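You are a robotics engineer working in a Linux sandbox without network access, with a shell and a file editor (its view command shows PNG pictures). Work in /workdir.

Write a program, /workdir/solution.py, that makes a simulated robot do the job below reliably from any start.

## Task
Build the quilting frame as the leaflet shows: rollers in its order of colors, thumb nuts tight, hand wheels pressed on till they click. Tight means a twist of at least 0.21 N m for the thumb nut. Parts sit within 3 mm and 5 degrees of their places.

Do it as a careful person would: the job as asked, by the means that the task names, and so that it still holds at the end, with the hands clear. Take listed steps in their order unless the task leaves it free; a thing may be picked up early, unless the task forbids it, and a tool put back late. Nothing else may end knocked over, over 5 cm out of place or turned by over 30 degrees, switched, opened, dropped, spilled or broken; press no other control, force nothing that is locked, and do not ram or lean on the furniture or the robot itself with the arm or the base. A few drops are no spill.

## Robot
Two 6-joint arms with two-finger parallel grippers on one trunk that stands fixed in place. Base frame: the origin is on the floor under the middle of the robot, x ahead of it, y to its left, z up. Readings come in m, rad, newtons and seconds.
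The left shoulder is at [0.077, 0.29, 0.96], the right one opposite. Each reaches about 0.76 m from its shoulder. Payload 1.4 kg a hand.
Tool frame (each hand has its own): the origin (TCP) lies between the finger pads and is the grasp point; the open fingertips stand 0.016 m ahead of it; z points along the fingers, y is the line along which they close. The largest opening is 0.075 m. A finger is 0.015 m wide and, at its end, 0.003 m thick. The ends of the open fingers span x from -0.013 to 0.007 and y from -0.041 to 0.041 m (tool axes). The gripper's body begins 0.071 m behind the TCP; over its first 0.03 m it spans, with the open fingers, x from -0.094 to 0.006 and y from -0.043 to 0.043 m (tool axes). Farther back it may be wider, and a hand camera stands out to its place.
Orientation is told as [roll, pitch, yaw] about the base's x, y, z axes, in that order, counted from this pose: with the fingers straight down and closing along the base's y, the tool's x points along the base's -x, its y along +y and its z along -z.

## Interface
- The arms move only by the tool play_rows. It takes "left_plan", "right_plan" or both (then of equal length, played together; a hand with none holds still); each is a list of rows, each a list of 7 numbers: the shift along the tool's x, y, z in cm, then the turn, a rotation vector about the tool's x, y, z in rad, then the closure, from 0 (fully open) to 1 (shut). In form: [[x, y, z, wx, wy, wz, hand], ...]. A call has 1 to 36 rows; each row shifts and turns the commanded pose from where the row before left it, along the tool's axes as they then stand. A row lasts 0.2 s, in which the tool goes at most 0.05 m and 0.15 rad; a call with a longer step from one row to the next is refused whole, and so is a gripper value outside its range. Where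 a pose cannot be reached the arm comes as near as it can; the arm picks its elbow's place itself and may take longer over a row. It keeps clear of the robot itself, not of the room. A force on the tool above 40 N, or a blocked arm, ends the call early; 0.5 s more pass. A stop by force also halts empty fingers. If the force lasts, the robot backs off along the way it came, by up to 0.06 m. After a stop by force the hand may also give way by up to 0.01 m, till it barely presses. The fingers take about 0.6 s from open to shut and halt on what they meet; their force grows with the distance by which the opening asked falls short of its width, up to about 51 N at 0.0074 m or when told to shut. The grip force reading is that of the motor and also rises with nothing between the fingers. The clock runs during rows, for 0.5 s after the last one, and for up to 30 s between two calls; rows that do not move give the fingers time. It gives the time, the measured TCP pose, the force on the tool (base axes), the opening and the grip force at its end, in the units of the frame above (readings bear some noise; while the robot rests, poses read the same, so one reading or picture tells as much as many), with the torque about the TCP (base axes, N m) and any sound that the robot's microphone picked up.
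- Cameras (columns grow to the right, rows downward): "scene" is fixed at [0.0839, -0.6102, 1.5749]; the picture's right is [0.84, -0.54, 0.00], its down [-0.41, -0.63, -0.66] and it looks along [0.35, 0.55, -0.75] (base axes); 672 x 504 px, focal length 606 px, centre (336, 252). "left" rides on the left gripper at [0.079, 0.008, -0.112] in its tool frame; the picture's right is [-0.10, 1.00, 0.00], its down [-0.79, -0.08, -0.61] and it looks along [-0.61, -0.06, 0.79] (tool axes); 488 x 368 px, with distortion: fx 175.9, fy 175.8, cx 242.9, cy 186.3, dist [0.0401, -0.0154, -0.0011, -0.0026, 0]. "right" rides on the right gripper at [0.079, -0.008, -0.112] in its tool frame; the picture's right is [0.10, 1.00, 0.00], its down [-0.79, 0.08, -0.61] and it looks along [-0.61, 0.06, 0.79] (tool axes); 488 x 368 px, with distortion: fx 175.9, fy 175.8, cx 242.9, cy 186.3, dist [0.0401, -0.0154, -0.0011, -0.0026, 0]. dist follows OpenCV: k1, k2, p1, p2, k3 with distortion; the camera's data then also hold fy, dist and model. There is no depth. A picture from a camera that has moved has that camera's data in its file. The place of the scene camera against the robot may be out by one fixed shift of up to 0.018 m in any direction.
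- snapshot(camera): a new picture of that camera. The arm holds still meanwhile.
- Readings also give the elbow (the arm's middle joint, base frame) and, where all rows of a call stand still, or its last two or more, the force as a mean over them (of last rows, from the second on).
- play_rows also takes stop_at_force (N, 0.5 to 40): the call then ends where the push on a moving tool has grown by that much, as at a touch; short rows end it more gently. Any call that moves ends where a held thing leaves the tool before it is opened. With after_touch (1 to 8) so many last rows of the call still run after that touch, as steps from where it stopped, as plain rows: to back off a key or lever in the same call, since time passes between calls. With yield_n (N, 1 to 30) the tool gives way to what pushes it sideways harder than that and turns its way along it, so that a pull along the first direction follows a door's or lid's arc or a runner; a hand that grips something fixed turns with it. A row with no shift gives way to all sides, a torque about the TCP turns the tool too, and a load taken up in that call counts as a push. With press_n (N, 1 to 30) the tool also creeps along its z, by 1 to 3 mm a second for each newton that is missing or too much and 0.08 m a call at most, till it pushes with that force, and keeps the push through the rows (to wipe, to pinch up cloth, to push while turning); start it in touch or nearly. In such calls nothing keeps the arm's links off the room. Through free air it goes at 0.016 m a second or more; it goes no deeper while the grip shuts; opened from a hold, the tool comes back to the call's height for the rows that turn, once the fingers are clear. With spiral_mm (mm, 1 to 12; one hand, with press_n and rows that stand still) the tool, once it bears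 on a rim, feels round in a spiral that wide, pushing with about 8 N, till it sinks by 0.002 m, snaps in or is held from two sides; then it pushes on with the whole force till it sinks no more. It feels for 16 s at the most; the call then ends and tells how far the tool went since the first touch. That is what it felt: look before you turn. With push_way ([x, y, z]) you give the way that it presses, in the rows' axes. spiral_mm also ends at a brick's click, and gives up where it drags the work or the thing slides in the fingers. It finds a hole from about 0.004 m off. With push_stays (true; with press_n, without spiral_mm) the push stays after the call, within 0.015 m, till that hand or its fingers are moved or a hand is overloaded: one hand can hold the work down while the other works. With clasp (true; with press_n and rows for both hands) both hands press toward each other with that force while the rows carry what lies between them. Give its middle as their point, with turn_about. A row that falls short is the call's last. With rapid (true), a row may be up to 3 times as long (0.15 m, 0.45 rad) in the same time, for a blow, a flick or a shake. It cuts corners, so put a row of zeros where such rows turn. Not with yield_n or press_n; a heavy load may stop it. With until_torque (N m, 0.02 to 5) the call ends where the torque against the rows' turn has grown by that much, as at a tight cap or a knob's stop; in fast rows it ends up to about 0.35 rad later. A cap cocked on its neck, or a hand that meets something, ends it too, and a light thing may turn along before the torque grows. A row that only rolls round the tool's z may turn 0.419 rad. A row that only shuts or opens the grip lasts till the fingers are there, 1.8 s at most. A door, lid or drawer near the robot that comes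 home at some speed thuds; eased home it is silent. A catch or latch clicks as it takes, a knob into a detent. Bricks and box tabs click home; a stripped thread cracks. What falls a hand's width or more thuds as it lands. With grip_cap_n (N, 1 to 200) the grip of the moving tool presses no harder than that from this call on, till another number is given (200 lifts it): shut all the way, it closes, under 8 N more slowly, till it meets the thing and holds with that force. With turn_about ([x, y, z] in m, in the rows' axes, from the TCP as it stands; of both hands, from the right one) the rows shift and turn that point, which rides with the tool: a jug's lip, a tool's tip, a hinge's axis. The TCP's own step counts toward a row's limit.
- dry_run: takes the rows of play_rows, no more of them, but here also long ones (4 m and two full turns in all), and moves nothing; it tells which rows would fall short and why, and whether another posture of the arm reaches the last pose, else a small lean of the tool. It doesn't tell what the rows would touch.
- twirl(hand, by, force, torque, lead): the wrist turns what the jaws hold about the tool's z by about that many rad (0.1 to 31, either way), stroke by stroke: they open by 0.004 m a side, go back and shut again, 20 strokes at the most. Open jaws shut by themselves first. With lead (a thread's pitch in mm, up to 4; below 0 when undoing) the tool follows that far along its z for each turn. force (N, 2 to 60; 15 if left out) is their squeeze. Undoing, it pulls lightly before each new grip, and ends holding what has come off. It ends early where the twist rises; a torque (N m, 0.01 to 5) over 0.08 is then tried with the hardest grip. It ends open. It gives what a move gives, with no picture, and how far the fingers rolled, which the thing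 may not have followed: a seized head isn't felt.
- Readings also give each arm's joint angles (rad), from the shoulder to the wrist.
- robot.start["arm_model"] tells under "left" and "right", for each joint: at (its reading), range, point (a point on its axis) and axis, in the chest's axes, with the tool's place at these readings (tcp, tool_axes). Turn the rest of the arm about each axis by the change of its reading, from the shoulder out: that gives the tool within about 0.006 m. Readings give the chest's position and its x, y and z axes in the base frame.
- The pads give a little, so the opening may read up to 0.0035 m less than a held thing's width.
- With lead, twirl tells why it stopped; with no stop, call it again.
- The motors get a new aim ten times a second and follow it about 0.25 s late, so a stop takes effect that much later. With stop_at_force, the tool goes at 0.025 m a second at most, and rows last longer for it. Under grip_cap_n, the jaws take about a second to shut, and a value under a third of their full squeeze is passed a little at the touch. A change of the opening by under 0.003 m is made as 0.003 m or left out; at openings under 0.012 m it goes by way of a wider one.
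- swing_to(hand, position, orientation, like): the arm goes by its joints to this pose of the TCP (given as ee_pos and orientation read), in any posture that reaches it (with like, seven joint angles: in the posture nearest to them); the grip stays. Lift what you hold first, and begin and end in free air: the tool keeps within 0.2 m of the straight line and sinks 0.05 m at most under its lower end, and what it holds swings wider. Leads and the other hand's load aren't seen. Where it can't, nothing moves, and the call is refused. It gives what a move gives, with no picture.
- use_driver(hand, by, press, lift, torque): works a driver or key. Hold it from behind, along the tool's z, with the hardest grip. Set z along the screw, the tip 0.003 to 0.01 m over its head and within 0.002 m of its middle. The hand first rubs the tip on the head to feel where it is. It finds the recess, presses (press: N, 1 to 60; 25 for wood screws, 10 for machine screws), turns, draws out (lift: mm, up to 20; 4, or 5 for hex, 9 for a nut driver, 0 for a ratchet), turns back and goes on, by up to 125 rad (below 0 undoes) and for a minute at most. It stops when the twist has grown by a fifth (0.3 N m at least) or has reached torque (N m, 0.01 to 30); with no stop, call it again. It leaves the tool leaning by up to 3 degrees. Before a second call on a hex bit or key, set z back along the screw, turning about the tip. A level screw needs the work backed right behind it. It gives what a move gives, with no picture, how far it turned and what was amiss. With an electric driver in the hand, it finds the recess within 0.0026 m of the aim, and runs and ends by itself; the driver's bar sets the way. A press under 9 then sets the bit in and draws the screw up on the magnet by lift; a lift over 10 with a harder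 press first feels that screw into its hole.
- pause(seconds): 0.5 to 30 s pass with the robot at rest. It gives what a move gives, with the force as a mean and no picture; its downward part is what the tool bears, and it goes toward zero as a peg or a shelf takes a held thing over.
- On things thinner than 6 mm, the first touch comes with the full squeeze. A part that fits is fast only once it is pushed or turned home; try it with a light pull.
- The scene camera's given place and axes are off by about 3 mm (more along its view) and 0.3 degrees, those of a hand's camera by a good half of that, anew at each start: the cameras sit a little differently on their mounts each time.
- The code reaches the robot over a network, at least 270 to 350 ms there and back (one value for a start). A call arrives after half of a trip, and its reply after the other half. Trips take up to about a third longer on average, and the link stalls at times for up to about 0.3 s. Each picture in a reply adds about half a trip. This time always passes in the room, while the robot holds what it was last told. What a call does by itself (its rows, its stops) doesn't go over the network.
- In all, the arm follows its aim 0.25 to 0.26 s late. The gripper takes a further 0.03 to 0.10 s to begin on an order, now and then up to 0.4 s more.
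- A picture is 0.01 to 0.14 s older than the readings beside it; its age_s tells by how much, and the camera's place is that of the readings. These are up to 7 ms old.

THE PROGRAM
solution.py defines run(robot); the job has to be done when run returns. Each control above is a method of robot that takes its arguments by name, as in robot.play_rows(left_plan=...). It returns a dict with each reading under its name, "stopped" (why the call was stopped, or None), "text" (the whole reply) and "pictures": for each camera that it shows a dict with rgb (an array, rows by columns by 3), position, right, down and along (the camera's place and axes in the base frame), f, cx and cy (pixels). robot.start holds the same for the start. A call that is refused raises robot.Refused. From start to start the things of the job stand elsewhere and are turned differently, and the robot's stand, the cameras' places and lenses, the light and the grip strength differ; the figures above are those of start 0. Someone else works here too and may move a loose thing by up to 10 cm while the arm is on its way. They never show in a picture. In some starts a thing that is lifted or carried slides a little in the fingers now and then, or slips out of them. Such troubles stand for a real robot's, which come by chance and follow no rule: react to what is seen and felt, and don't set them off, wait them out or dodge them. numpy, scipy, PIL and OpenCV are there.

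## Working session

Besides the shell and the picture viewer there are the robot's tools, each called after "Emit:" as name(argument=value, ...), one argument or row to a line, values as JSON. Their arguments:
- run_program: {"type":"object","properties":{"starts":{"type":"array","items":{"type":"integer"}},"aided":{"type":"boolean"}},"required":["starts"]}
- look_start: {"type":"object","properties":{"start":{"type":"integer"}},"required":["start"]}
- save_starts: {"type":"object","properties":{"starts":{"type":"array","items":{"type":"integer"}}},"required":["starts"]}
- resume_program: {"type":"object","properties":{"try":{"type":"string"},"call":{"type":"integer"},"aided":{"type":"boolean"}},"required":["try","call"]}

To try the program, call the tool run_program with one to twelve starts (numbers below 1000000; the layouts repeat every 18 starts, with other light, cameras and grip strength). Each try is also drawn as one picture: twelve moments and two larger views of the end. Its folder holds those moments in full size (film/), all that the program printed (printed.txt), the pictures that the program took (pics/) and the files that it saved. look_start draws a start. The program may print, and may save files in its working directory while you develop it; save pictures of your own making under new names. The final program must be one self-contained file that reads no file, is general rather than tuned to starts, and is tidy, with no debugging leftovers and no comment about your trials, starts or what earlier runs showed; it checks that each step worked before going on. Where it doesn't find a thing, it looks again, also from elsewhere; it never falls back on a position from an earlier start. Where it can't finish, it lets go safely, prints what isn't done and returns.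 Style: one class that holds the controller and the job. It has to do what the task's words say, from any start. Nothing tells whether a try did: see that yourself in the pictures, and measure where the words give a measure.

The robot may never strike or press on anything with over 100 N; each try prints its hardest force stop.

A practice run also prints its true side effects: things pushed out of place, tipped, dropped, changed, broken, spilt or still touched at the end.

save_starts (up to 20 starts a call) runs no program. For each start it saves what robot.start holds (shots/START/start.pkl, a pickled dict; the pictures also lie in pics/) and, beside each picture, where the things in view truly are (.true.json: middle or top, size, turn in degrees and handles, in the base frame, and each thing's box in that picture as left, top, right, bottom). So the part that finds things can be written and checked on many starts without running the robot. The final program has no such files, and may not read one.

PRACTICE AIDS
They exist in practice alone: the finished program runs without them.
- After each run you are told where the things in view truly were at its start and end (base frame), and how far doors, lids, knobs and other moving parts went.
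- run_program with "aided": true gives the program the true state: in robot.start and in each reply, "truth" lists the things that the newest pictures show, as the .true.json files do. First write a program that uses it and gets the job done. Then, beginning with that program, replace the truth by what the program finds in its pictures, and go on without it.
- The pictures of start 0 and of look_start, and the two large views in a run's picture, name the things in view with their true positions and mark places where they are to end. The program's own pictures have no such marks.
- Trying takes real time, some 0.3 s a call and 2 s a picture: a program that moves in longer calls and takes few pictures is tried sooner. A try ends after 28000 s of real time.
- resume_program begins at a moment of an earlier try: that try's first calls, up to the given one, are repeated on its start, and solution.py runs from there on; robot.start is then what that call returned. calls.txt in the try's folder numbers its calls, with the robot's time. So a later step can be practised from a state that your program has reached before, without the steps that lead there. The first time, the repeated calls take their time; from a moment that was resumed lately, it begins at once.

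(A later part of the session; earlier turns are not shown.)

View /workdir/v/a.png

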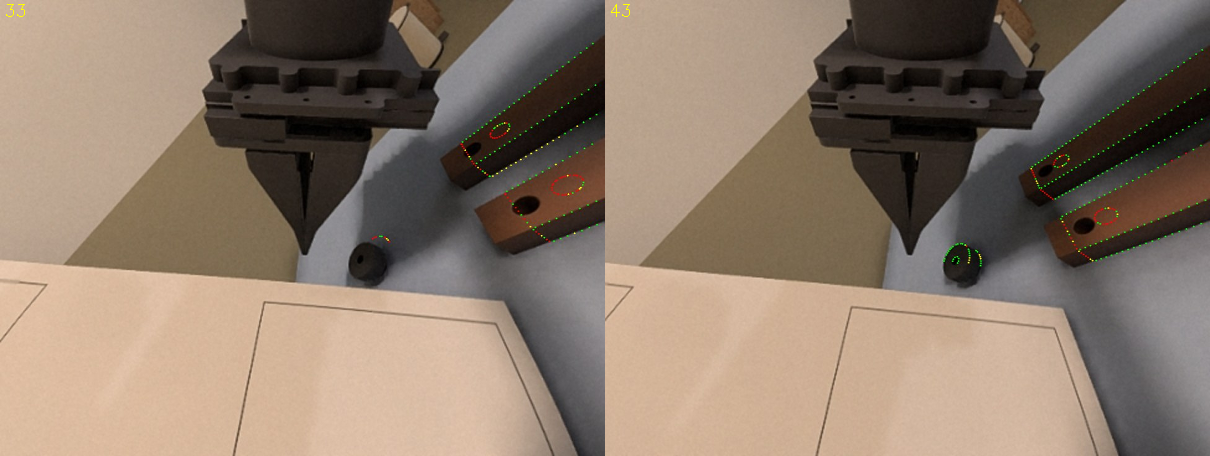

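```bash
cd /workdir; cat v/dall.out; ls -la v/dry_*.txt; cat dev/dall.sh; cat dev/layouts.txt; ps aux | grep python | head
```

```text
-rw-r--r-- 1 agent agent 573 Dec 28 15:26 v/dry_024_start13.txt
-rw-r--r-- 1 agent agent 593 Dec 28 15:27 v/dry_024_start14.txt
-rw-r--r-- 1 agent agent 571 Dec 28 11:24 v/dry_027_start37.txt
-rw-r--r-- 1 agent agent 544 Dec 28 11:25 v/dry_027_start39.txt
-rw-r--r-- 1 agent agent 568 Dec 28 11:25 v/dry_027_start42.txt
-rw-r--r-- 1 agent agent 570 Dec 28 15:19 v/dry_027_start43.txt
-rw-r--r-- 1 agent agent 566 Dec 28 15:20 v/dry_027_start45.txt
-rw-r--r-- 1 agent agent 567 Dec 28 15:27 v/dry_027_start51.txt
-rw-r--r-- 1 agent agent 570 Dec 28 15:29 v/dry_027_start52.txt
-rw-r--r-- 1 agent agent 567 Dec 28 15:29 v/dry_027_start53.txt
-rw-r--r-- 1 agent agent 569 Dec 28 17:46 v/dry_028_start54.txt
-rw-r--r-- 1 agent agent 568 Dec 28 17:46 v/dry_028_start55.txt
-rw-r--r-- 1 agent agent 569 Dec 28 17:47 v/dry_028_start56.txt
-rw-r--r-- 1 agent agent 542 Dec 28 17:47 v/dry_028_start57.txt
-rw-r--r-- 1 agent agent   0 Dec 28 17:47 v/dry_028_start58.txt
-rw-r--r-- 1 agent agent   0 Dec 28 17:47 v/dry_028_start59.txt
-rw-r--r-- 1 agent agent 735 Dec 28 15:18 v/dry_028_start60.txt
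-rw-r--r-- 1 agent agent 849 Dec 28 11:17 v/dry_028_start61.txt
-rw-r--r-- 1 agent agent 571 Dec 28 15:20 v/dry_028_start62.txt
-rw-r--r-- 1 agent agent 849 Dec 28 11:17 v/dry_028_start63.txt
-rw-r--r-- 1 agent agent 568 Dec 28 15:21 v/dry_028_start64.txt
-rw-r--r-- 1 agent agent 566 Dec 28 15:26 v/dry_028_start66.txt
-rw-r--r-- 1 agent agent 564 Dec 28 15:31 v/dry_x83.txt
#!/bin/bash
# dall.sh ck... : dry runs on two cores
export OMP_NUM_THREADS=1 OPENBLAS_NUM_THREADS=1; cd /workdir
printf '%s\n' "$@" | xargs -P2 -I{} sh -c 'python3 dev/dry.py runs/{}/ck_survey.pkl > v/dry_{}.txt 2>&1'
for r in "$@"; do cut -c1-420 v/dry_$r.txt; done
028_start54 028_start55 028_start56 028_start57 028_start58 028_start59 028_start60 027_start43 028_start62 027_start45 028_start64 x83 028_start66 024_start13 024_start14 027_start51 027_start52 027_start53
agent    13479  0.0  0.0   3660  2420 ?        S    17:43   0:00 xargs -P2 -I{} sh -c python3 dev/dry.py runs/{}/ck_survey.pkl > v/dry_{}.txt 2>&1
agent    13546  0.0  0.1   5260  4204 ?        S    17:47   0:00 sh -c python3 dev/dry.py runs/028_start58/ck_survey.pkl > v/dry_028_start58.txt 2>&1
agent    13548  0.0  0.1   5260  4252 ?        S    17:47   0:00 sh -c python3 dev/dry.py runs/028_start59/ck_survey.pkl > v/dry_028_start59.txt 2>&1
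agent    13701  0.0  0.0   4320  2620 ?        S    17:48   0:00 grep python
```

```bash
cd /workdir; wc -l src/*.py
```

```text
   144 src/a_geo.py
   176 src/b_shapes.py
   233 src/c_vision.py
   198 src/d_reach.py
   235 src/e_belief.py
   208 src/f_motion.py
   173 src/g_finding.py
   288 src/h_handling.py
   161 src/i_job.py
   457 src/j_fit.py
  2273 total
```

```bash
cd /workdir; cat src/h_handling.py
```

```text
    # ------------------------------------------------------------ choosing grasps

    def judge(self, arm, tools, rise, opening=0, bodies=None):
        """The merit, up to 1, of tool poses that are reached from the rise.

        Poses like one that has failed count less, and a level push should spare the wrist.
        """
        angles, above = (self.angles_for(arm, poses) for poses in (tools, shift(*rise) @ tools))
        headroom = (apply(tools, HAND_CORNERS)[..., Z].min(-1) - TABLE) / 0.007
        offsets = apply(tools, [(0, 0, 0), HAND])[..., :2] - self.parking(self.other(arm))[:2, 3]
        apart = (norm(offsets) - (0.135, 0.15)).min(-1) / 0.05
        merit = np.min([comfort(arm, angles), comfort(arm, above), headroom, apart], 0).clip(max=1)
        good = merit > 0.15
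        if bodies and good.any():
            free = room(arm.root.T, posture(arm.root.T, tools[good]), np.broadcast_to(opening, good.shape)[good], bodies)
            merit[good] = np.minimum(merit[good], free / 0.7)
        for T in arm.flops:
            alike = np.sum(tools[..., :3, :3] * T[:3, :3], (-1, -2)) > 1 + 2 * np.cos(18 * DEG)
            merit[good & alike & (norm(tools[..., :3, 3] - T[:3, 3]) < 0.02)] *= 0.6
        strain = levers(arm.root.T, angles, tools[..., :3, 3], unit(np.array(rise)) * (1, 1, 0))[..., 3:]
        askew = tools[..., :3, Y] @ unit(np.array(rise))
        return merit - 0.02 * (angles[..., 4] ** 2 + angles[..., 5] ** 2) - 4 * np.abs(strain).max(-1) - 0.2 * askew ** 2

    def rate(self, arm, kind, T, rise=HOVER * UP, spare=GRASP_GAP, bodies=None, tables=GRASPS):
        """The merit of each grasp on each twin of a thing at this pose; under a washer, the fingers must miss its rib."""
        table = tables[kind]
        tools = T @ TWINS[kind] @ table.pose[:, None]
        merit = self.judge(arm, tools, rise, jaws_for(table, spare)[:, None], bodies and bodies + [(T, SHAPES[kind])])
        if bodies and kind == "washer" and T[2, 3] < TABLE + 2 * RIB_TOP:
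            merit = np.minimum(merit, self.judge(arm, tools, rise, table.width[:, None], bodies))
        return merit

    def plan_carry(self, kind, start, goal, rise, bodies, arms, free=False, tables=GRASPS):
        """The arm and grasp that best take a thing from one pose to another, where there may be nothing in the way."""
        plans = []
        for arm in arms:
            taking = self.rate(arm, kind, start, bodies=bodies, tables=tables)
            if taking.max() > 0.15:
                giving = self.rate(arm, kind, goal, rise, RELEASE_GAP, None if free else bodies, tables)
                merit = np.minimum(taking.max(1), giving.max(1))
                i = np.argmax(merit - tables[kind].cost + 0.2 * (taking.max(1) + giving.max(1)) - (merit < 0.15))
                plans.append(Bag(arm=arm, merit=merit[i], grasp=tables[kind][i],
                                 start=TWINS[kind][taking[i].argmax()], goal=TWINS[kind][giving[i].argmax()]))
        return max(plans, key=lambda plan: plan.merit - 100 * plan.grasp.sink, default=Bag(merit=-1))

    def vacancies(self, kind, without=None):
        """The places in the holder of washers or rollers where none is known to lie; a roller fits either way round."""
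        family = COLORS if kind in COLORS else (kind,)
        name, _, places = HOLDERS.get("white" if kind in COLORS else kind, (None, None, ()))
        taken = [self.pose(thing)[:3, 3] for k in family for thing in self.loose(k) if thing is not without]
        places = [holder.T @ T @ turn(Z, yaw) for holder in self.all_of(name) if not holder.lost
                  for T in places for yaw in (0, np.pi)[:1 + (kind in COLORS)]]
        return [T for T in places if all(norm(T[:3, 3] - point) > 0.035 for point in taken)]

    def free_places(self, thing, drops):
        """Pairs of poses, clear of all else, in which the thing could be let go and come to rest, and a toll for each."""
        kind, bodies, places = thing.kind, self.obstacles([thing]), []
        lifted = [(shift(0, 0, 0.03) @ T, solids) for T, solids in bodies]
        for rolls in [(0, 0)] + drops:
            drop, rest = (resting(SHAPES[kind], roll) for roll in rolls)
            yaws = [0] if kind in ROUND and not rolls[0] else np.arange(0, 360, 45) * DEG
            for x, y, yaw in itertools.product((0.045, 0.09, 0.14, 0.2), np.arange(-0.36, 0.37, 0.06), yaws):
                T = self.table.T @ shift(self.table.near + x, y, 0) @ turn(Z, yaw)
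                points = apply(T @ rest, SKINS[kind][::3])
                on_table = apply(inv(self.table.T), points)[:, 0].min() > self.table.near + 0.015
                if on_table and clearance(points + 0.03 * UP, lifted).min() > 0.022:
                    places.append((T @ drop, T @ rest, 0.1 * (rolls[0] != rolls[1] or kind in ("washer", *COLORS))))
        places += [(T, T, 0) for T in self.vacancies(kind, thing)]
        places.append((thing.origin, thing.origin, 0 if self.could_rest(kind, thing.origin, [thing]) else 9))
        return map(np.array, zip(*places))

    def plan_stopover(self, thing, goal, rise):
        """The first move of the best way to the goal over the table: for a new grasp, the other hand or to set it upright.

        The places are first rated as if nothing stood near them, and in full only as they come to look best.
        """
        kind, bodies, start = thing.kind, self.obstacles([thing]), self.pose(thing)
        fallen = kind in DROPS and start[2, 2] < 0.9
        tables = ALL_GRASPS if fallen else GRASPS
        drops, rests, tolls = self.free_places(thing, DROPS[kind] if fallen else [])

        def merits(T, *more, bodies=None):
            return np.array([self.rate(arm, kind, T, *more, bodies=bodies, tables=tables).max(1) - 0.5 * tables[kind].cost
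                             for arm in self.arms.values()], np.float32)

        def shared(a, b):
            return np.minimum(a, b).max((-1, -2))

        leaving, arriving = merits(start, bodies=bodies), merits(goal, rise, RELEASE_GAP, bodies=bodies)
        arriving[:, len(GRASPS[kind]):] = -1
        giving, taking = np.array([merits(T) for T in drops]), np.array([merits(T) for T in rests])
        hops, checked = np.array([shared(row, giving) for row in taking]), set()
        while True:
            first, value, choices = shared(leaving, giving) - tolls, shared(taking, arriving), []
            for _ in range(3):
                onward = 0.8 * np.minimum(hops - tolls, value)
                choices.append(np.where(onward.max(1) > value, onward.argmax(1), np.arange(len(value))))
                value = np.maximum(value, onward.max(1))
            merit = np.minimum(first, value)
            way = [np.argmax(merit + 0.1 * (first + value) - 0.1 * norm((rests - start)[:, :3, 3]) - (merit < 0.1))]
            for choice in choices[::-1]:
                way.append(choice[way[-1]])
            if checked.issuperset(way) or merit[way[0]] < 0.1:
                plan = self.plan_carry(kind, start, drops[way[0]], HOVER * UP, bodies, self.arms.values(), tables=tables)
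                return Bag(thing=thing, plan=plan, drop=drops[way[0]], rest=rests[way[0]], merit=min(merit[way[0]], plan.merit))
            for i in set(way) - checked:
                giving[i], taking[i] = merits(drops[i], HOVER * UP, RELEASE_GAP, bodies=bodies), merits(rests[i], bodies=bodies)
                hops[i], hops[:, i] = shared(taking[i], giving), shared(taking, giving[i])
                checked.add(i)

    # ------------------------------------------------------------ taking and setting down

    def sight(self, arm, thing):
        """Makes sure that the thing still lies where the hand is about to take it."""
        before = self.pose(thing)
        self.loosen(thing, spread(2.5, 1.5) * RESTING * (thing.seat is None))
        self.look(arm)
        if thing.shown > 5 and thing.match < 0.3 and thing.seat is None:
            thing.lost = True
            raise Trouble(f"the {thing.kind} is no longer in its place")
        if norm(gap(self.pose(thing), before)[:3]) > 0.008 and thing.seat is None:
            raise Trouble(f"the {thing.kind} has moved")

    def reach_for(self, thing, plan, hover=HOVER):
        """Brings the open fingers round the thing as planned."""
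        arm, way = plan.arm, along_pads(self.pose(thing) @ plan.start @ plan.grasp.pose, UP)

        def target(height):
            return shift(*way * height / way[Z]) @ self.pose(thing) @ plan.start @ plan.grasp.pose

        arm.grasp = plan.grasp
        self.travel(arm, target(hover), jaws_for(plan.grasp, GRASP_GAP))
        self.sight(arm, thing)
        top = apply(self.pose(thing), SKINS[thing.kind])[:, 2].max()
        above = max(top + 0.004 - apply(target(0), FINGER_SKINS[1][:, :3])[:, 2].min(), 0.006)
        arm.way_out = hover * way
        self.glide(arm, target(above + 0.008))
        self.steer(arm, target(above))
        self.sight(arm, thing)
        for height in (0.5 * above, -plan.grasp.sink):
            self.steer(arm, target(height))
        if gap(self.pose(arm.tool), target(0))[Z] > 0.006:
            arm.flops.append(target(0))
            raise Trouble(f"the fingers do not get down beside the {thing.kind}")

    @staticmethod
    def grips(arm):
        return abs(arm.opening - arm.grasp.width + 0.0015) < 0.003

    def take(self, thing, plan):
        """Grips the thing as planned and lifts it, off the studs or its journal if it is on the frame."""
        arm = plan.arm
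        self.park(self.other(arm))
        self.reach_for(thing, plan)
        if thing.parent is None:
            thing.origin = thing.T
        self.set_jaws([(arm, 0)])
        if not self.grips(arm):
            arm.flops.append(self.pose(arm.tool))
            thing.lost = True
            raise Trouble(f"the fingers shut to {arm.opening:.4f} m on the {thing.kind}")
        arm.way_out = max(HOVER, (STUD_TOP + 0.02 - thing.T[2, 3]) * (thing.parent is self.base)) * UP
        if thing.kind == "wheel" and self.seat_near(thing, 0.02):
            arm.way_out = self.pose(self.base)[:3, :3] @ RIGHT * 0.04
        held = inv(self.pose(arm.tool)) @ self.pose(thing) @ plan.start
        self.attach(thing, arm.tool, spread((0.8, 0.2, 0.8), 1), self.pose(arm.tool) @ self.squared(held, plan.grasp.pose))
        arm.held, thing.seat = thing, None
        self.withdraw([arm])
        self.look_at_held(arm)

    @staticmethod
    def squared(held, grasp):
        """A thing's pose in the tool's frame once the pads have left it only its offset along them from the grasp."""
        offset = held @ grasp
        return shift(*offset[:3, 3] * (1, 0, 1)) @ turn(Y, np.arctan2(offset[0, 2], offset[2, 2])) @ inv(grasp)

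    def look_at_held(self, arm, slide=1, far=False):
        """Looks at what the hand holds, allowing that it has slid along the pads: a little, or even far if that fits better."""
        thing = arm.held
        if not self.grips(arm):
            raise Trouble(f"the {thing.kind} has slipped from the fingers")
        views = [self.snap(arm)] + ([self.snap()] if far and thing.kind not in ROUND else [])
        most = min(5, 0.25 * SIZES[thing.kind] / MM)
        near, wide = slide * spread((1, 0.05, 1), (0.1, 1.5, 0.1)), spread((most, 0.3, most), (0.3, 6, 0.3))
        (poses, cov), trials = self.remember(), []
        for sigma, order in [(near, views)] + [(wide, views), (wide, views[::-1])] * far:
            self.restore(poses, cov.copy())
            self.loosen(thing, sigma)
            merit = 0
            for view in order:
                self.study(view)
                merit += (thing.match - 0.5) * thing.shown + (sigma is near) * (2 + 0.04 * thing.shown)
            trials.append((merit, self.remember()))
        self.restore(*max(trials, key=lambda trial: trial[0])[1])
        if far: self.say("HELD", thing.kind, [(round(m, 1), (gap(st[0][self.nodes.index(thing) if 0 else [n is thing for n in self.nodes].index(True)], poses[[n is thing for n in self.nodes].index(True)]) * U).round(1)) for m, st in trials])  # DEV
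        return self.study(views[0]) if far else views[0]

    def tool_for(self, arm, T):
        """The tool's pose that brings what it holds to T."""
        return T @ inv(arm.held.T)

    def release(self, arm, parent=None, T=None):
        thing = arm.held
        self.attach(thing, parent, spread(1.5, 1.5) * RESTING, T)
        arm.held, arm.way_out = None, 0.05 * along_pads(self.pose(arm.tool), arm.way_out)
        self.set_jaws([(arm, jaws_for(arm.grasp, RELEASE_GAP))])
        self.withdraw([arm])

    def set_down(self, arm, drop, rest):
        """Lets what the hand holds go on the table in the one pose, and sees it come to rest in the other."""
        thing = arm.held
        self.travel(arm, shift(0, 0, 0.03) @ self.tool_for(arm, drop))
        self.look_at_held(arm, far=True)
        arm.way_out = HOVER * UP
        for height in (0.012, 0.004, -0.001):
            self.steer(arm, shift(0, 0, height) @ self.tool_for(arm, drop))
        self.release(arm, None, shift(*gap(self.pose(thing), drop)[:2], 0) @ rest)
        for holder in self.all_of("strip", "cradle"):
            self.loosen(holder, ROUGH[holder.kind] * RESTING * (norm(gap(holder.T, rest)[:3]) < SIZES[holder.kind]))
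        self.sight(arm, thing)

    # ------------------------------------------------------------ parts that no hand can take

    def handiness(self, thing, T):
        """How well the better hand could take the thing at this pose."""
        bodies, cost = self.obstacles([thing]), ALL_GRASPS[thing.kind].cost
        return max(np.max(self.rate(arm, thing.kind, T, bodies=bodies, tables=ALL_GRASPS).max(1) - 0.5 * cost)
                   for arm in self.arms.values())

    def plan_drag(self, thing):
        """The best way to draw a thing toward an arm, with the shut fingers hooked over its far edge or else on its top."""
        T, bodies, plans = self.pose(thing), self.obstacles([thing]), []
        points = apply(T, SKINS[thing.kind])
        top = np.r_[(points.min(0) + points.max(0))[:2] / 2, points[:, 2].max()]
        lifted = [(shift(0, 0, 0.03) @ B, solids) for B, solids in bodies]
        least = min(0.005, clearance(points + 0.03 * UP, lifted).min() - MM)
        for arm, veer, length in itertools.product(self.arms.values(), (0, -15, 15, -35, 35), (0.02, 0.04, 0.08, 0.13)):
            facing = shift(*top) @ turn(Z, np.arctan2(*(top - arm.foot[:3, 3])[1::-1]) + veer * DEG)
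            move = -length * facing[:3, X]
            path = np.vstack([points + part * move for part in np.linspace(0.1, 1, 9)])
            ahead, aside, _ = apply(inv(self.table.T), [top, top + move]).T
            inside = ahead[1] > self.table.near + 0.04 and abs(aside[1]) < max(0.4, abs(aside[0]))
            if not inside or clearance(path + 0.03 * UP, lifted).min() < least:
                continue
            ahead, aside, _ = apply(inv(facing), points).T
            for beyond in (0.007, 0.002, -0.004):
                tools = facing @ shift(ahead[np.abs(aside) < 0.008].max() + beyond, 0, 0) @ HOOKS
                merit = np.minimum(*(self.judge(arm, shift(*way) @ tools, LOW_HOVER * UP, 0, bodies) for way in (0 * move, move)))
                best = np.argmax(merit.clip(max=0.5) - 0.5 * tools[:, 2, 2])
                if merit[best] > 0.2:
                    gain = min(self.handiness(thing, shift(*move) @ T), 0.8) + 0.1 * merit[best] + 10 * beyond - length
                    plans.append(Bag(arm=arm, tool=shift(*-T[:3, 3]) @ tools[best], way=unit(move), merit=gain,
                                     stroke=0.019 + beyond))
                    break
        return max(plans, key=lambda plan: plan.merit, default=Bag(merit=-1))

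    def pull(self, thing, plan):
        """Draws the thing by one stroke, which is too short for the fingers to slide over it and tip it."""
        def hook(height):
            return shift(*self.pose(thing)[:3, 3] + height * UP) @ plan.tool

        arm = plan.arm
        self.park(self.other(arm))
        self.travel(arm, hook(LOW_HOVER), 0)
        self.sight(arm, thing)
        arm.way_out = LOW_HOVER * UP
        self.glide(arm, hook(0.018))
        for height in (0.01, 0.003, -0.002):
            self.steer(arm, hook(height))
        course, touch = between(hook(-0.002), shift(*plan.stroke * plan.way) @ hook(-0.002), 6), self.pose(arm.tool)
        ahead = arm.bias + self.strain(arm, self.pose(thing)[:3, 3], -2 * UP)
        self.play([(arm, self.angles_for(arm, course) + ahead)], pace=0.004, still=2)
        moved = 0.7 * gap(self.pose(arm.tool), touch)[:3] @ plan.way
        self.attach(thing, None, ROUGH[thing.kind] * RESTING, shift(*moved * plan.way) @ self.pose(thing))
        self.relax([arm])
        arm.way_out = LOW_HOVER * UP - 0.005 * plan.way
        self.withdraw([arm])
        self.look(arm)

    def drag(self, thing):
        """Draws a thing that lies on the bare table to where it is handier, if there is such a place; tells whether it did."""
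        for strokes in range(12):
            plan, raised = self.plan_drag(thing), apply(self.pose(thing), SKINS[thing.kind])[:, 2].min() > TABLE + 0.006
            if raised or plan.merit < max(self.handiness(thing, self.pose(thing)), 0.1) + 0.2:
                break
            self.pull(thing, plan)
        return strokes > 0
```

```bash
cd /workdir; sed -n 1,235p src/j_fit.py
```

```text
    # ------------------------------------------------------------ fitting parts

    def fetch(self, fitting):
        """Takes the handiest part for the fitting, by way of the table if no grasp serves both there and here."""
        for _ in range(6):
            base, things = self.pose(self.base), self.loose(fitting.kind)
            things = [thing for thing in things if thing.parent is self.base] or things
            goal, rise = base @ fitting.goal, base[:3, :3] @ fitting.rise
            if not things:
                raise Trouble(f"no {fitting.kind} is to be found")
            plans = [self.plan_carry(t.kind, self.pose(t), goal, rise, self.obstacles([t]), self.arms.values())
                     for t in things]
            plan, thing = max(zip(plans, things), key=lambda pair: pair[0].merit)
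            if plan.merit < 0.3:
                stop = max((self.plan_stopover(t, goal, rise) for t in things), key=lambda stop: stop.merit)
                if stop.merit > (plan.merit + 0.1 if plan.merit > 0.15 else 0.1):
                    self.take(stop.thing, stop.plan)
                    self.set_down(stop.plan.arm, stop.drop @ stop.plan.goal, stop.rest @ stop.plan.goal)
                    continue
            if plan.merit > 0.15:
                self.take(thing, plan)
                return plan
            if not any(self.drag(t) for t in things):
                break
        raise Trouble(f"the {fitting.kind} lies where no hand can take it")

    def seat_near(self, thing, within):
        """The open fitting, if any, whose part would sit within this distance of the thing, and that part's pose."""
        reach = 0.8 * SIZES[thing.kind] * (thing.kind not in ROUND)
        probes = [(-reach, 0, 0), (reach, 0, 0), (0, 0, 0.015 * (thing.kind not in COLORS))]
        actual = apply(inv(self.pose(self.base)) @ self.pose(thing), probes)
        for fitting in itertools.chain(*self.stages):
            for rest in fitting.rest @ TWINS[fitting.kind]:
                if fitting.kind == thing.kind and not fitting.thing and norm(apply(rest, probes) - actual).max() < within:
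                    return fitting, rest
        return None

    def out_of_seat(self, thing, fitting, pose):
        """How far the farther end of a part stands back from this pose on its way in."""
        ends = np.outer((-1, 1), (SIZES[thing.kind] * 0.8 * (SIZES[thing.kind] > 0.05), 0, 0))
        actual = inv(self.pose(self.base)) @ self.pose(thing)
        return np.max((apply(actual, ends) - apply(pose, ends)) @ fitting.way)

    def check_frame(self, view):
        """Makes sure that the picture shows the frame where it is believed to be."""
        for sigma in (spread(8, 3), None):
            parts = [part for part in self.frame_parts() if not part.lost]
            if sum((part.match - 0.3) * part.shown for part in parts) > -6:
                return
            if sigma is not None:
                self.loosen(self.base, sigma * RESTING)
                self.study(view)
        self.base.lost = True
        raise Trouble("the frame is no longer in its place")

    def feel_in(self, arm, way):
        """Lets the held part feel its way onto a stud or a journal whose tip it bears on."""
        push = self.reading(arm)[:3, :3].T @ -way
        self.note(self.robot.play_rows(**{arm.name + "_plan": [[0] * 6 + [1]] * 3}, press_n=4, spiral_mm=6,
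                                       push_way=push.tolist()))
        arm.command, arm.trips, arm.bias = self.reading(arm), 0, np.zeros(6)
        self.look_at_held(arm)

    def follows(self, thing, fitting, pose):
        """Whether the held part has come as far as this pose on its way in, and not gone by beside it."""
        offset = gap(inv(self.pose(self.base)) @ self.pose(thing), pose)[:3]
        beside = thing.kind in ROUND and norm(np.cross(offset, fitting.way)) > 0.005
        return not beside and self.out_of_seat(thing, fitting, pose) < (0.003 if thing.kind == "wheel" else 0.0055)

    def insert(self, arm, fitting, twin):
        """Lines the held part up and leads it along its steps; where it catches, feels for the way in or aims aside.

        The camera judges the distance along the pads worst, so the aim is varied along them first.
        """
        thing, miss = arm.held, np.eye(4)

        def target(pose):
            return self.tool_for(arm, self.pose(self.base) @ miss @ pose @ twin)

        self.travel(arm, target(fitting.approach[0]))
        for along, across in MISSES if thing.kind == "washer" else MISSES[:5]:
            self.check_frame(self.look_at_held(arm, 1.5, far=True))
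            ahead = unit(np.cross(fitting.way, (inv(self.pose(self.base)) @ self.pose(arm.tool))[:3, Y]))
            miss = shift(*(along * ahead + across * np.cross(fitting.way, ahead)) * (2.4 if thing.kind in ROUND else 1.2) * MM)
            way = self.pose(self.base)[:3, :3] @ fitting.way
            arm.way_out = way * (fitting.entry + 0.035)
            for pose in fitting.approach[1:]:
                self.steer(arm, target(pose), learning=0.4)
            self.look_at_held(arm, 0.3)
            self.steer(arm, target(fitting.steps[0]), learning=0.4)
            for _ in range(4):
                self.steer(arm, target(fitting.steps[1]), learning=0.4)
                if norm(np.cross(gap(self.pose(arm.tool), target(fitting.steps[1]))[:3], way)) < 0.6 * MM:
                    break
            for i, pose in enumerate(fitting.steps[2:], 2):
                self.steer(arm, target(pose))
                if i in (4, len(fitting.steps) - 1):
                    self.look_at_held(arm, 0.5)
                if not self.follows(thing, fitting, pose @ twin):
                    break
            else:
                return
            print(f"The {thing.kind} catches on its way in.")
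            if thing.kind in ("nut", "wheel"):
                self.feel_in(arm, way)
                if self.follows(thing, fitting, fitting.steps[-1] @ twin):
                    return
            self.glide(arm, target(fitting.approach[0]), pace=0.008)
        raise Trouble(f"the {thing.kind} does not go in")

    def close_up(self, fitting):
        """Pushes the cheek under a rail's seat inward, and with it the rollers, whose ends would be in the rail's way."""
        cheek = min(self.all_of("cheek"), key=lambda thing: norm(gap(thing.T, fitting.seat)[:3]))
        T = self.pose(cheek)
        plan = self.plan_carry("cheek", T, T, HOVER * UP, self.obstacles([cheek]), self.arms.values(), free=True)
        if plan.merit < 0.2:
            return
        arm, inward = plan.arm, unit(gap(self.pose(self.base), T)[:3] * (1, 1, 0))
        self.park(self.other(arm))
        self.reach_for(cheek, plan)
        self.set_jaws([(arm, 0)])
        push = self.strain(arm, self.pose(arm.tool)[:3, 3], 4.5 * inward)
        self.play([(arm, [arm.angles + push])], pace=0.004, still=2)
        self.relax([arm])
        self.set_jaws([(arm, jaws_for(plan.grasp, GRASP_GAP))])
        self.withdraw([arm])
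        self.loosen(self.base, spread(2, 0.7) * RESTING)
        self.check_frame(self.look(arm))

    def put(self, fitting):
        """Fetches a part, puts it in its place and checks that it sits there."""
        if fitting.kind == "rail":
            self.close_up(fitting)
        plan = self.fetch(fitting)
        arm, thing = plan.arm, plan.arm.held
        if fitting.kind == "wheel":
            self.press_wheel(arm, fitting, plan.goal)
        else:
            self.insert(arm, fitting, plan.goal)
        self.release(arm, self.base, self.pose(self.base) @ fitting.rest @ plan.goal)
        self.confirm(arm, thing, fitting, fitting.rest @ plan.goal)

    def confirm(self, arm, thing, fitting, rest):
        """Makes sure that the part sits in its place, by a second look from elsewhere if the first leaves doubt."""
        for attempt in range(3):
            self.attach(thing, self.base, spread(1.5, 1.5), self.pose(self.base) @ rest)
            view = self.snap(arm) if arm and not attempt else self.view_of(self.pose(thing)[:3, 3], distance=0.22)
            there = self.painted(self.study(view), thing) + thing.match > 0.8
            self.seated = self.out_of_seat(thing, fitting, rest), thing.match, thing.shown, self.painted(view, thing)  # DEV
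            if there and self.out_of_seat(thing, fitting, rest) < 0.003:
                self.attach(thing, self.base, spread(0.6, 0.3) * RESTING, self.pose(self.base) @ rest)
                thing.seat, thing.left, fitting.thing = fitting.seat, THREAD, thing
                return
        thing.lost = not there
        raise Trouble(f"the {thing.kind} does not sit in its place")

    # ------------------------------------------------------------ thumb nuts

    def plan_strokes(self, seat, bodies=None):
        """The arm and grasp that turn a nut best, and the angles at which a stroke begins and ends."""
        plans = []
        for arm in self.arms.values():
            merits = self.rate(arm, "nut", seat, LOW_HOVER * UP, TURNING_GAP, bodies)
            for merit, grasp in zip(merits, GRASPS["nut"]):
                length, first = longest_run(merit > 0.55)
                plans.append(Bag(arm=arm, grasp=grasp, merit=min(length / 18, 1) * (1 - 2 * grasp.cost),
                                 begin=(first + length - 1) * 10 * DEG, end=first * 10 * DEG))
        return max(plans, key=lambda plan: plan.merit)

    def swing(self, nut, plan, first, last, drag=(0, 0, 0), **options):
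        """Turns the hand about the nut from one angle to another, and meanwhile shifts it by the drag."""
        count = int(abs(last - first) / 0.13) + 1
        axis = self.pose(self.base) @ shift(*nut.T[:3, 3])
        tools = between(axis, shift(*drag) @ axis, count) @ turn(Z, np.linspace(first, last, count + 1)[1:]) @ plan.grasp.pose
        self.play([(plan.arm, self.angles_for(plan.arm, tools) + plan.arm.bias)], still=1, **options)

    def stroke(self, nut, plan, drag):
        """Grips the nut, turns it as far as the hand or the nut will go and lets go; gives the angle and if it stalled."""
        arm = plan.arm
        self.set_jaws([(arm, 0)])
        if not self.grips(arm):
            raise Trouble("the fingers miss a nut")
        held = inv(self.pose(arm.tool)) @ self.pose(nut)
        ahead = nut.left - (plan.begin - plan.end) / (2 * np.pi) * PITCH
        self.swing(nut, plan, plan.begin, plan.end, drag - MM * UP, pace=0.04 if ahead > 0.4 * PITCH else 0.01,
                   until_torque=1.7 * TIGHT)
        stalled = "torque" in self.halt
        moved = gap(self.pose(arm.tool) @ held, self.pose(nut))  # DEV
        turned = (0.5 - heading(inv(self.pose(nut)) @ self.pose(arm.tool) @ held)) % (2 * np.pi) - 0.5
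        nut.left -= turned / (2 * np.pi) * PITCH
        nut.T[2, 3] = nut.seat[2, 3] + max(nut.left, 0)
        self.loosen(self.base, spread(2, 0.7) * RESTING)
        self.say("  stroke turned %.2f left %.2f" % (turned, nut.left * 1e3), stalled, self.reply[arm.name + "_wrist_torque"], "drag", drag * 1e3, "moved", moved[:3] * 1e3)  # DEV
        self.set_jaws([(arm, jaws_for(plan.grasp, TURNING_GAP))])
        return turned, stalled

    def tighten(self, nut):
        """Runs the nut down its thread till it twice withstands well over the twist that is asked.

        The loose frame creeps under the strokes, so each is aimed afresh and draws it back toward where it stood.
        """
        plan = self.plan_strokes(self.pose(self.base) @ nut.seat, self.obstacles([nut]))
        if plan.begin - plan.end < 35 * DEG:
            raise Trouble("no hand has room to turn a nut")
        plan.start = turn(Z, plan.begin - heading(nut.T))
        arm, stalls, nut.left = plan.arm, 0, max(nut.left, 0)
        self.park(self.other(arm))
        self.reach_for(nut, plan, LOW_HOVER)
        anchor, pull = self.pose(nut)[:3, 3], np.zeros(3)
        while nut.left > -THREAD:
            crept = (self.pose(nut)[:3, 3] - anchor) * (1, 1, 0)
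            pull = np.clip(pull - 0.25 * crept, -0.003, 0.003)
            turned, stalled = self.stroke(nut, plan, np.clip(pull - 0.5 * crept, -0.005, 0.005))
            stalls = stalls + 1 if stalled and turned < 0.7 else int(stalled)
            if stalls == 2:
                break
            self.swing(nut, plan, plan.begin - turned, plan.begin)
            self.check_frame(self.look(arm))
            start = self.pose(nut) @ plan.start @ plan.grasp.pose
            self.steer(arm, start)
            if norm(gap(self.pose(arm.tool), start)[:3]) > 0.007:
                self.withdraw([arm])
                self.reach_for(nut, plan, LOW_HOVER)
        self.withdraw([arm])
        self.check_frame(self.look(arm))
        if stalls < 2 or nut.left > 2 * PITCH:
            raise Trouble("a nut does not go down its thread")

    # ------------------------------------------------------------ hand wheels

    def plan_backing(self, arm, base, fitting, bodies):
        """The best merit and pose on the frame for shut fingers that press on its left side, across from a wheel."""
        face = shift(fitting.seat[0, 3], STUD_Y + 0.01, CHEEK_TOP + RAIL_HEIGHT / 2) @ turn(X, -90 * DEG)
        poses = (face @ TWINS["wheel"] @ BACKING.pose[:, None]).reshape(-1, 4, 4)
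```

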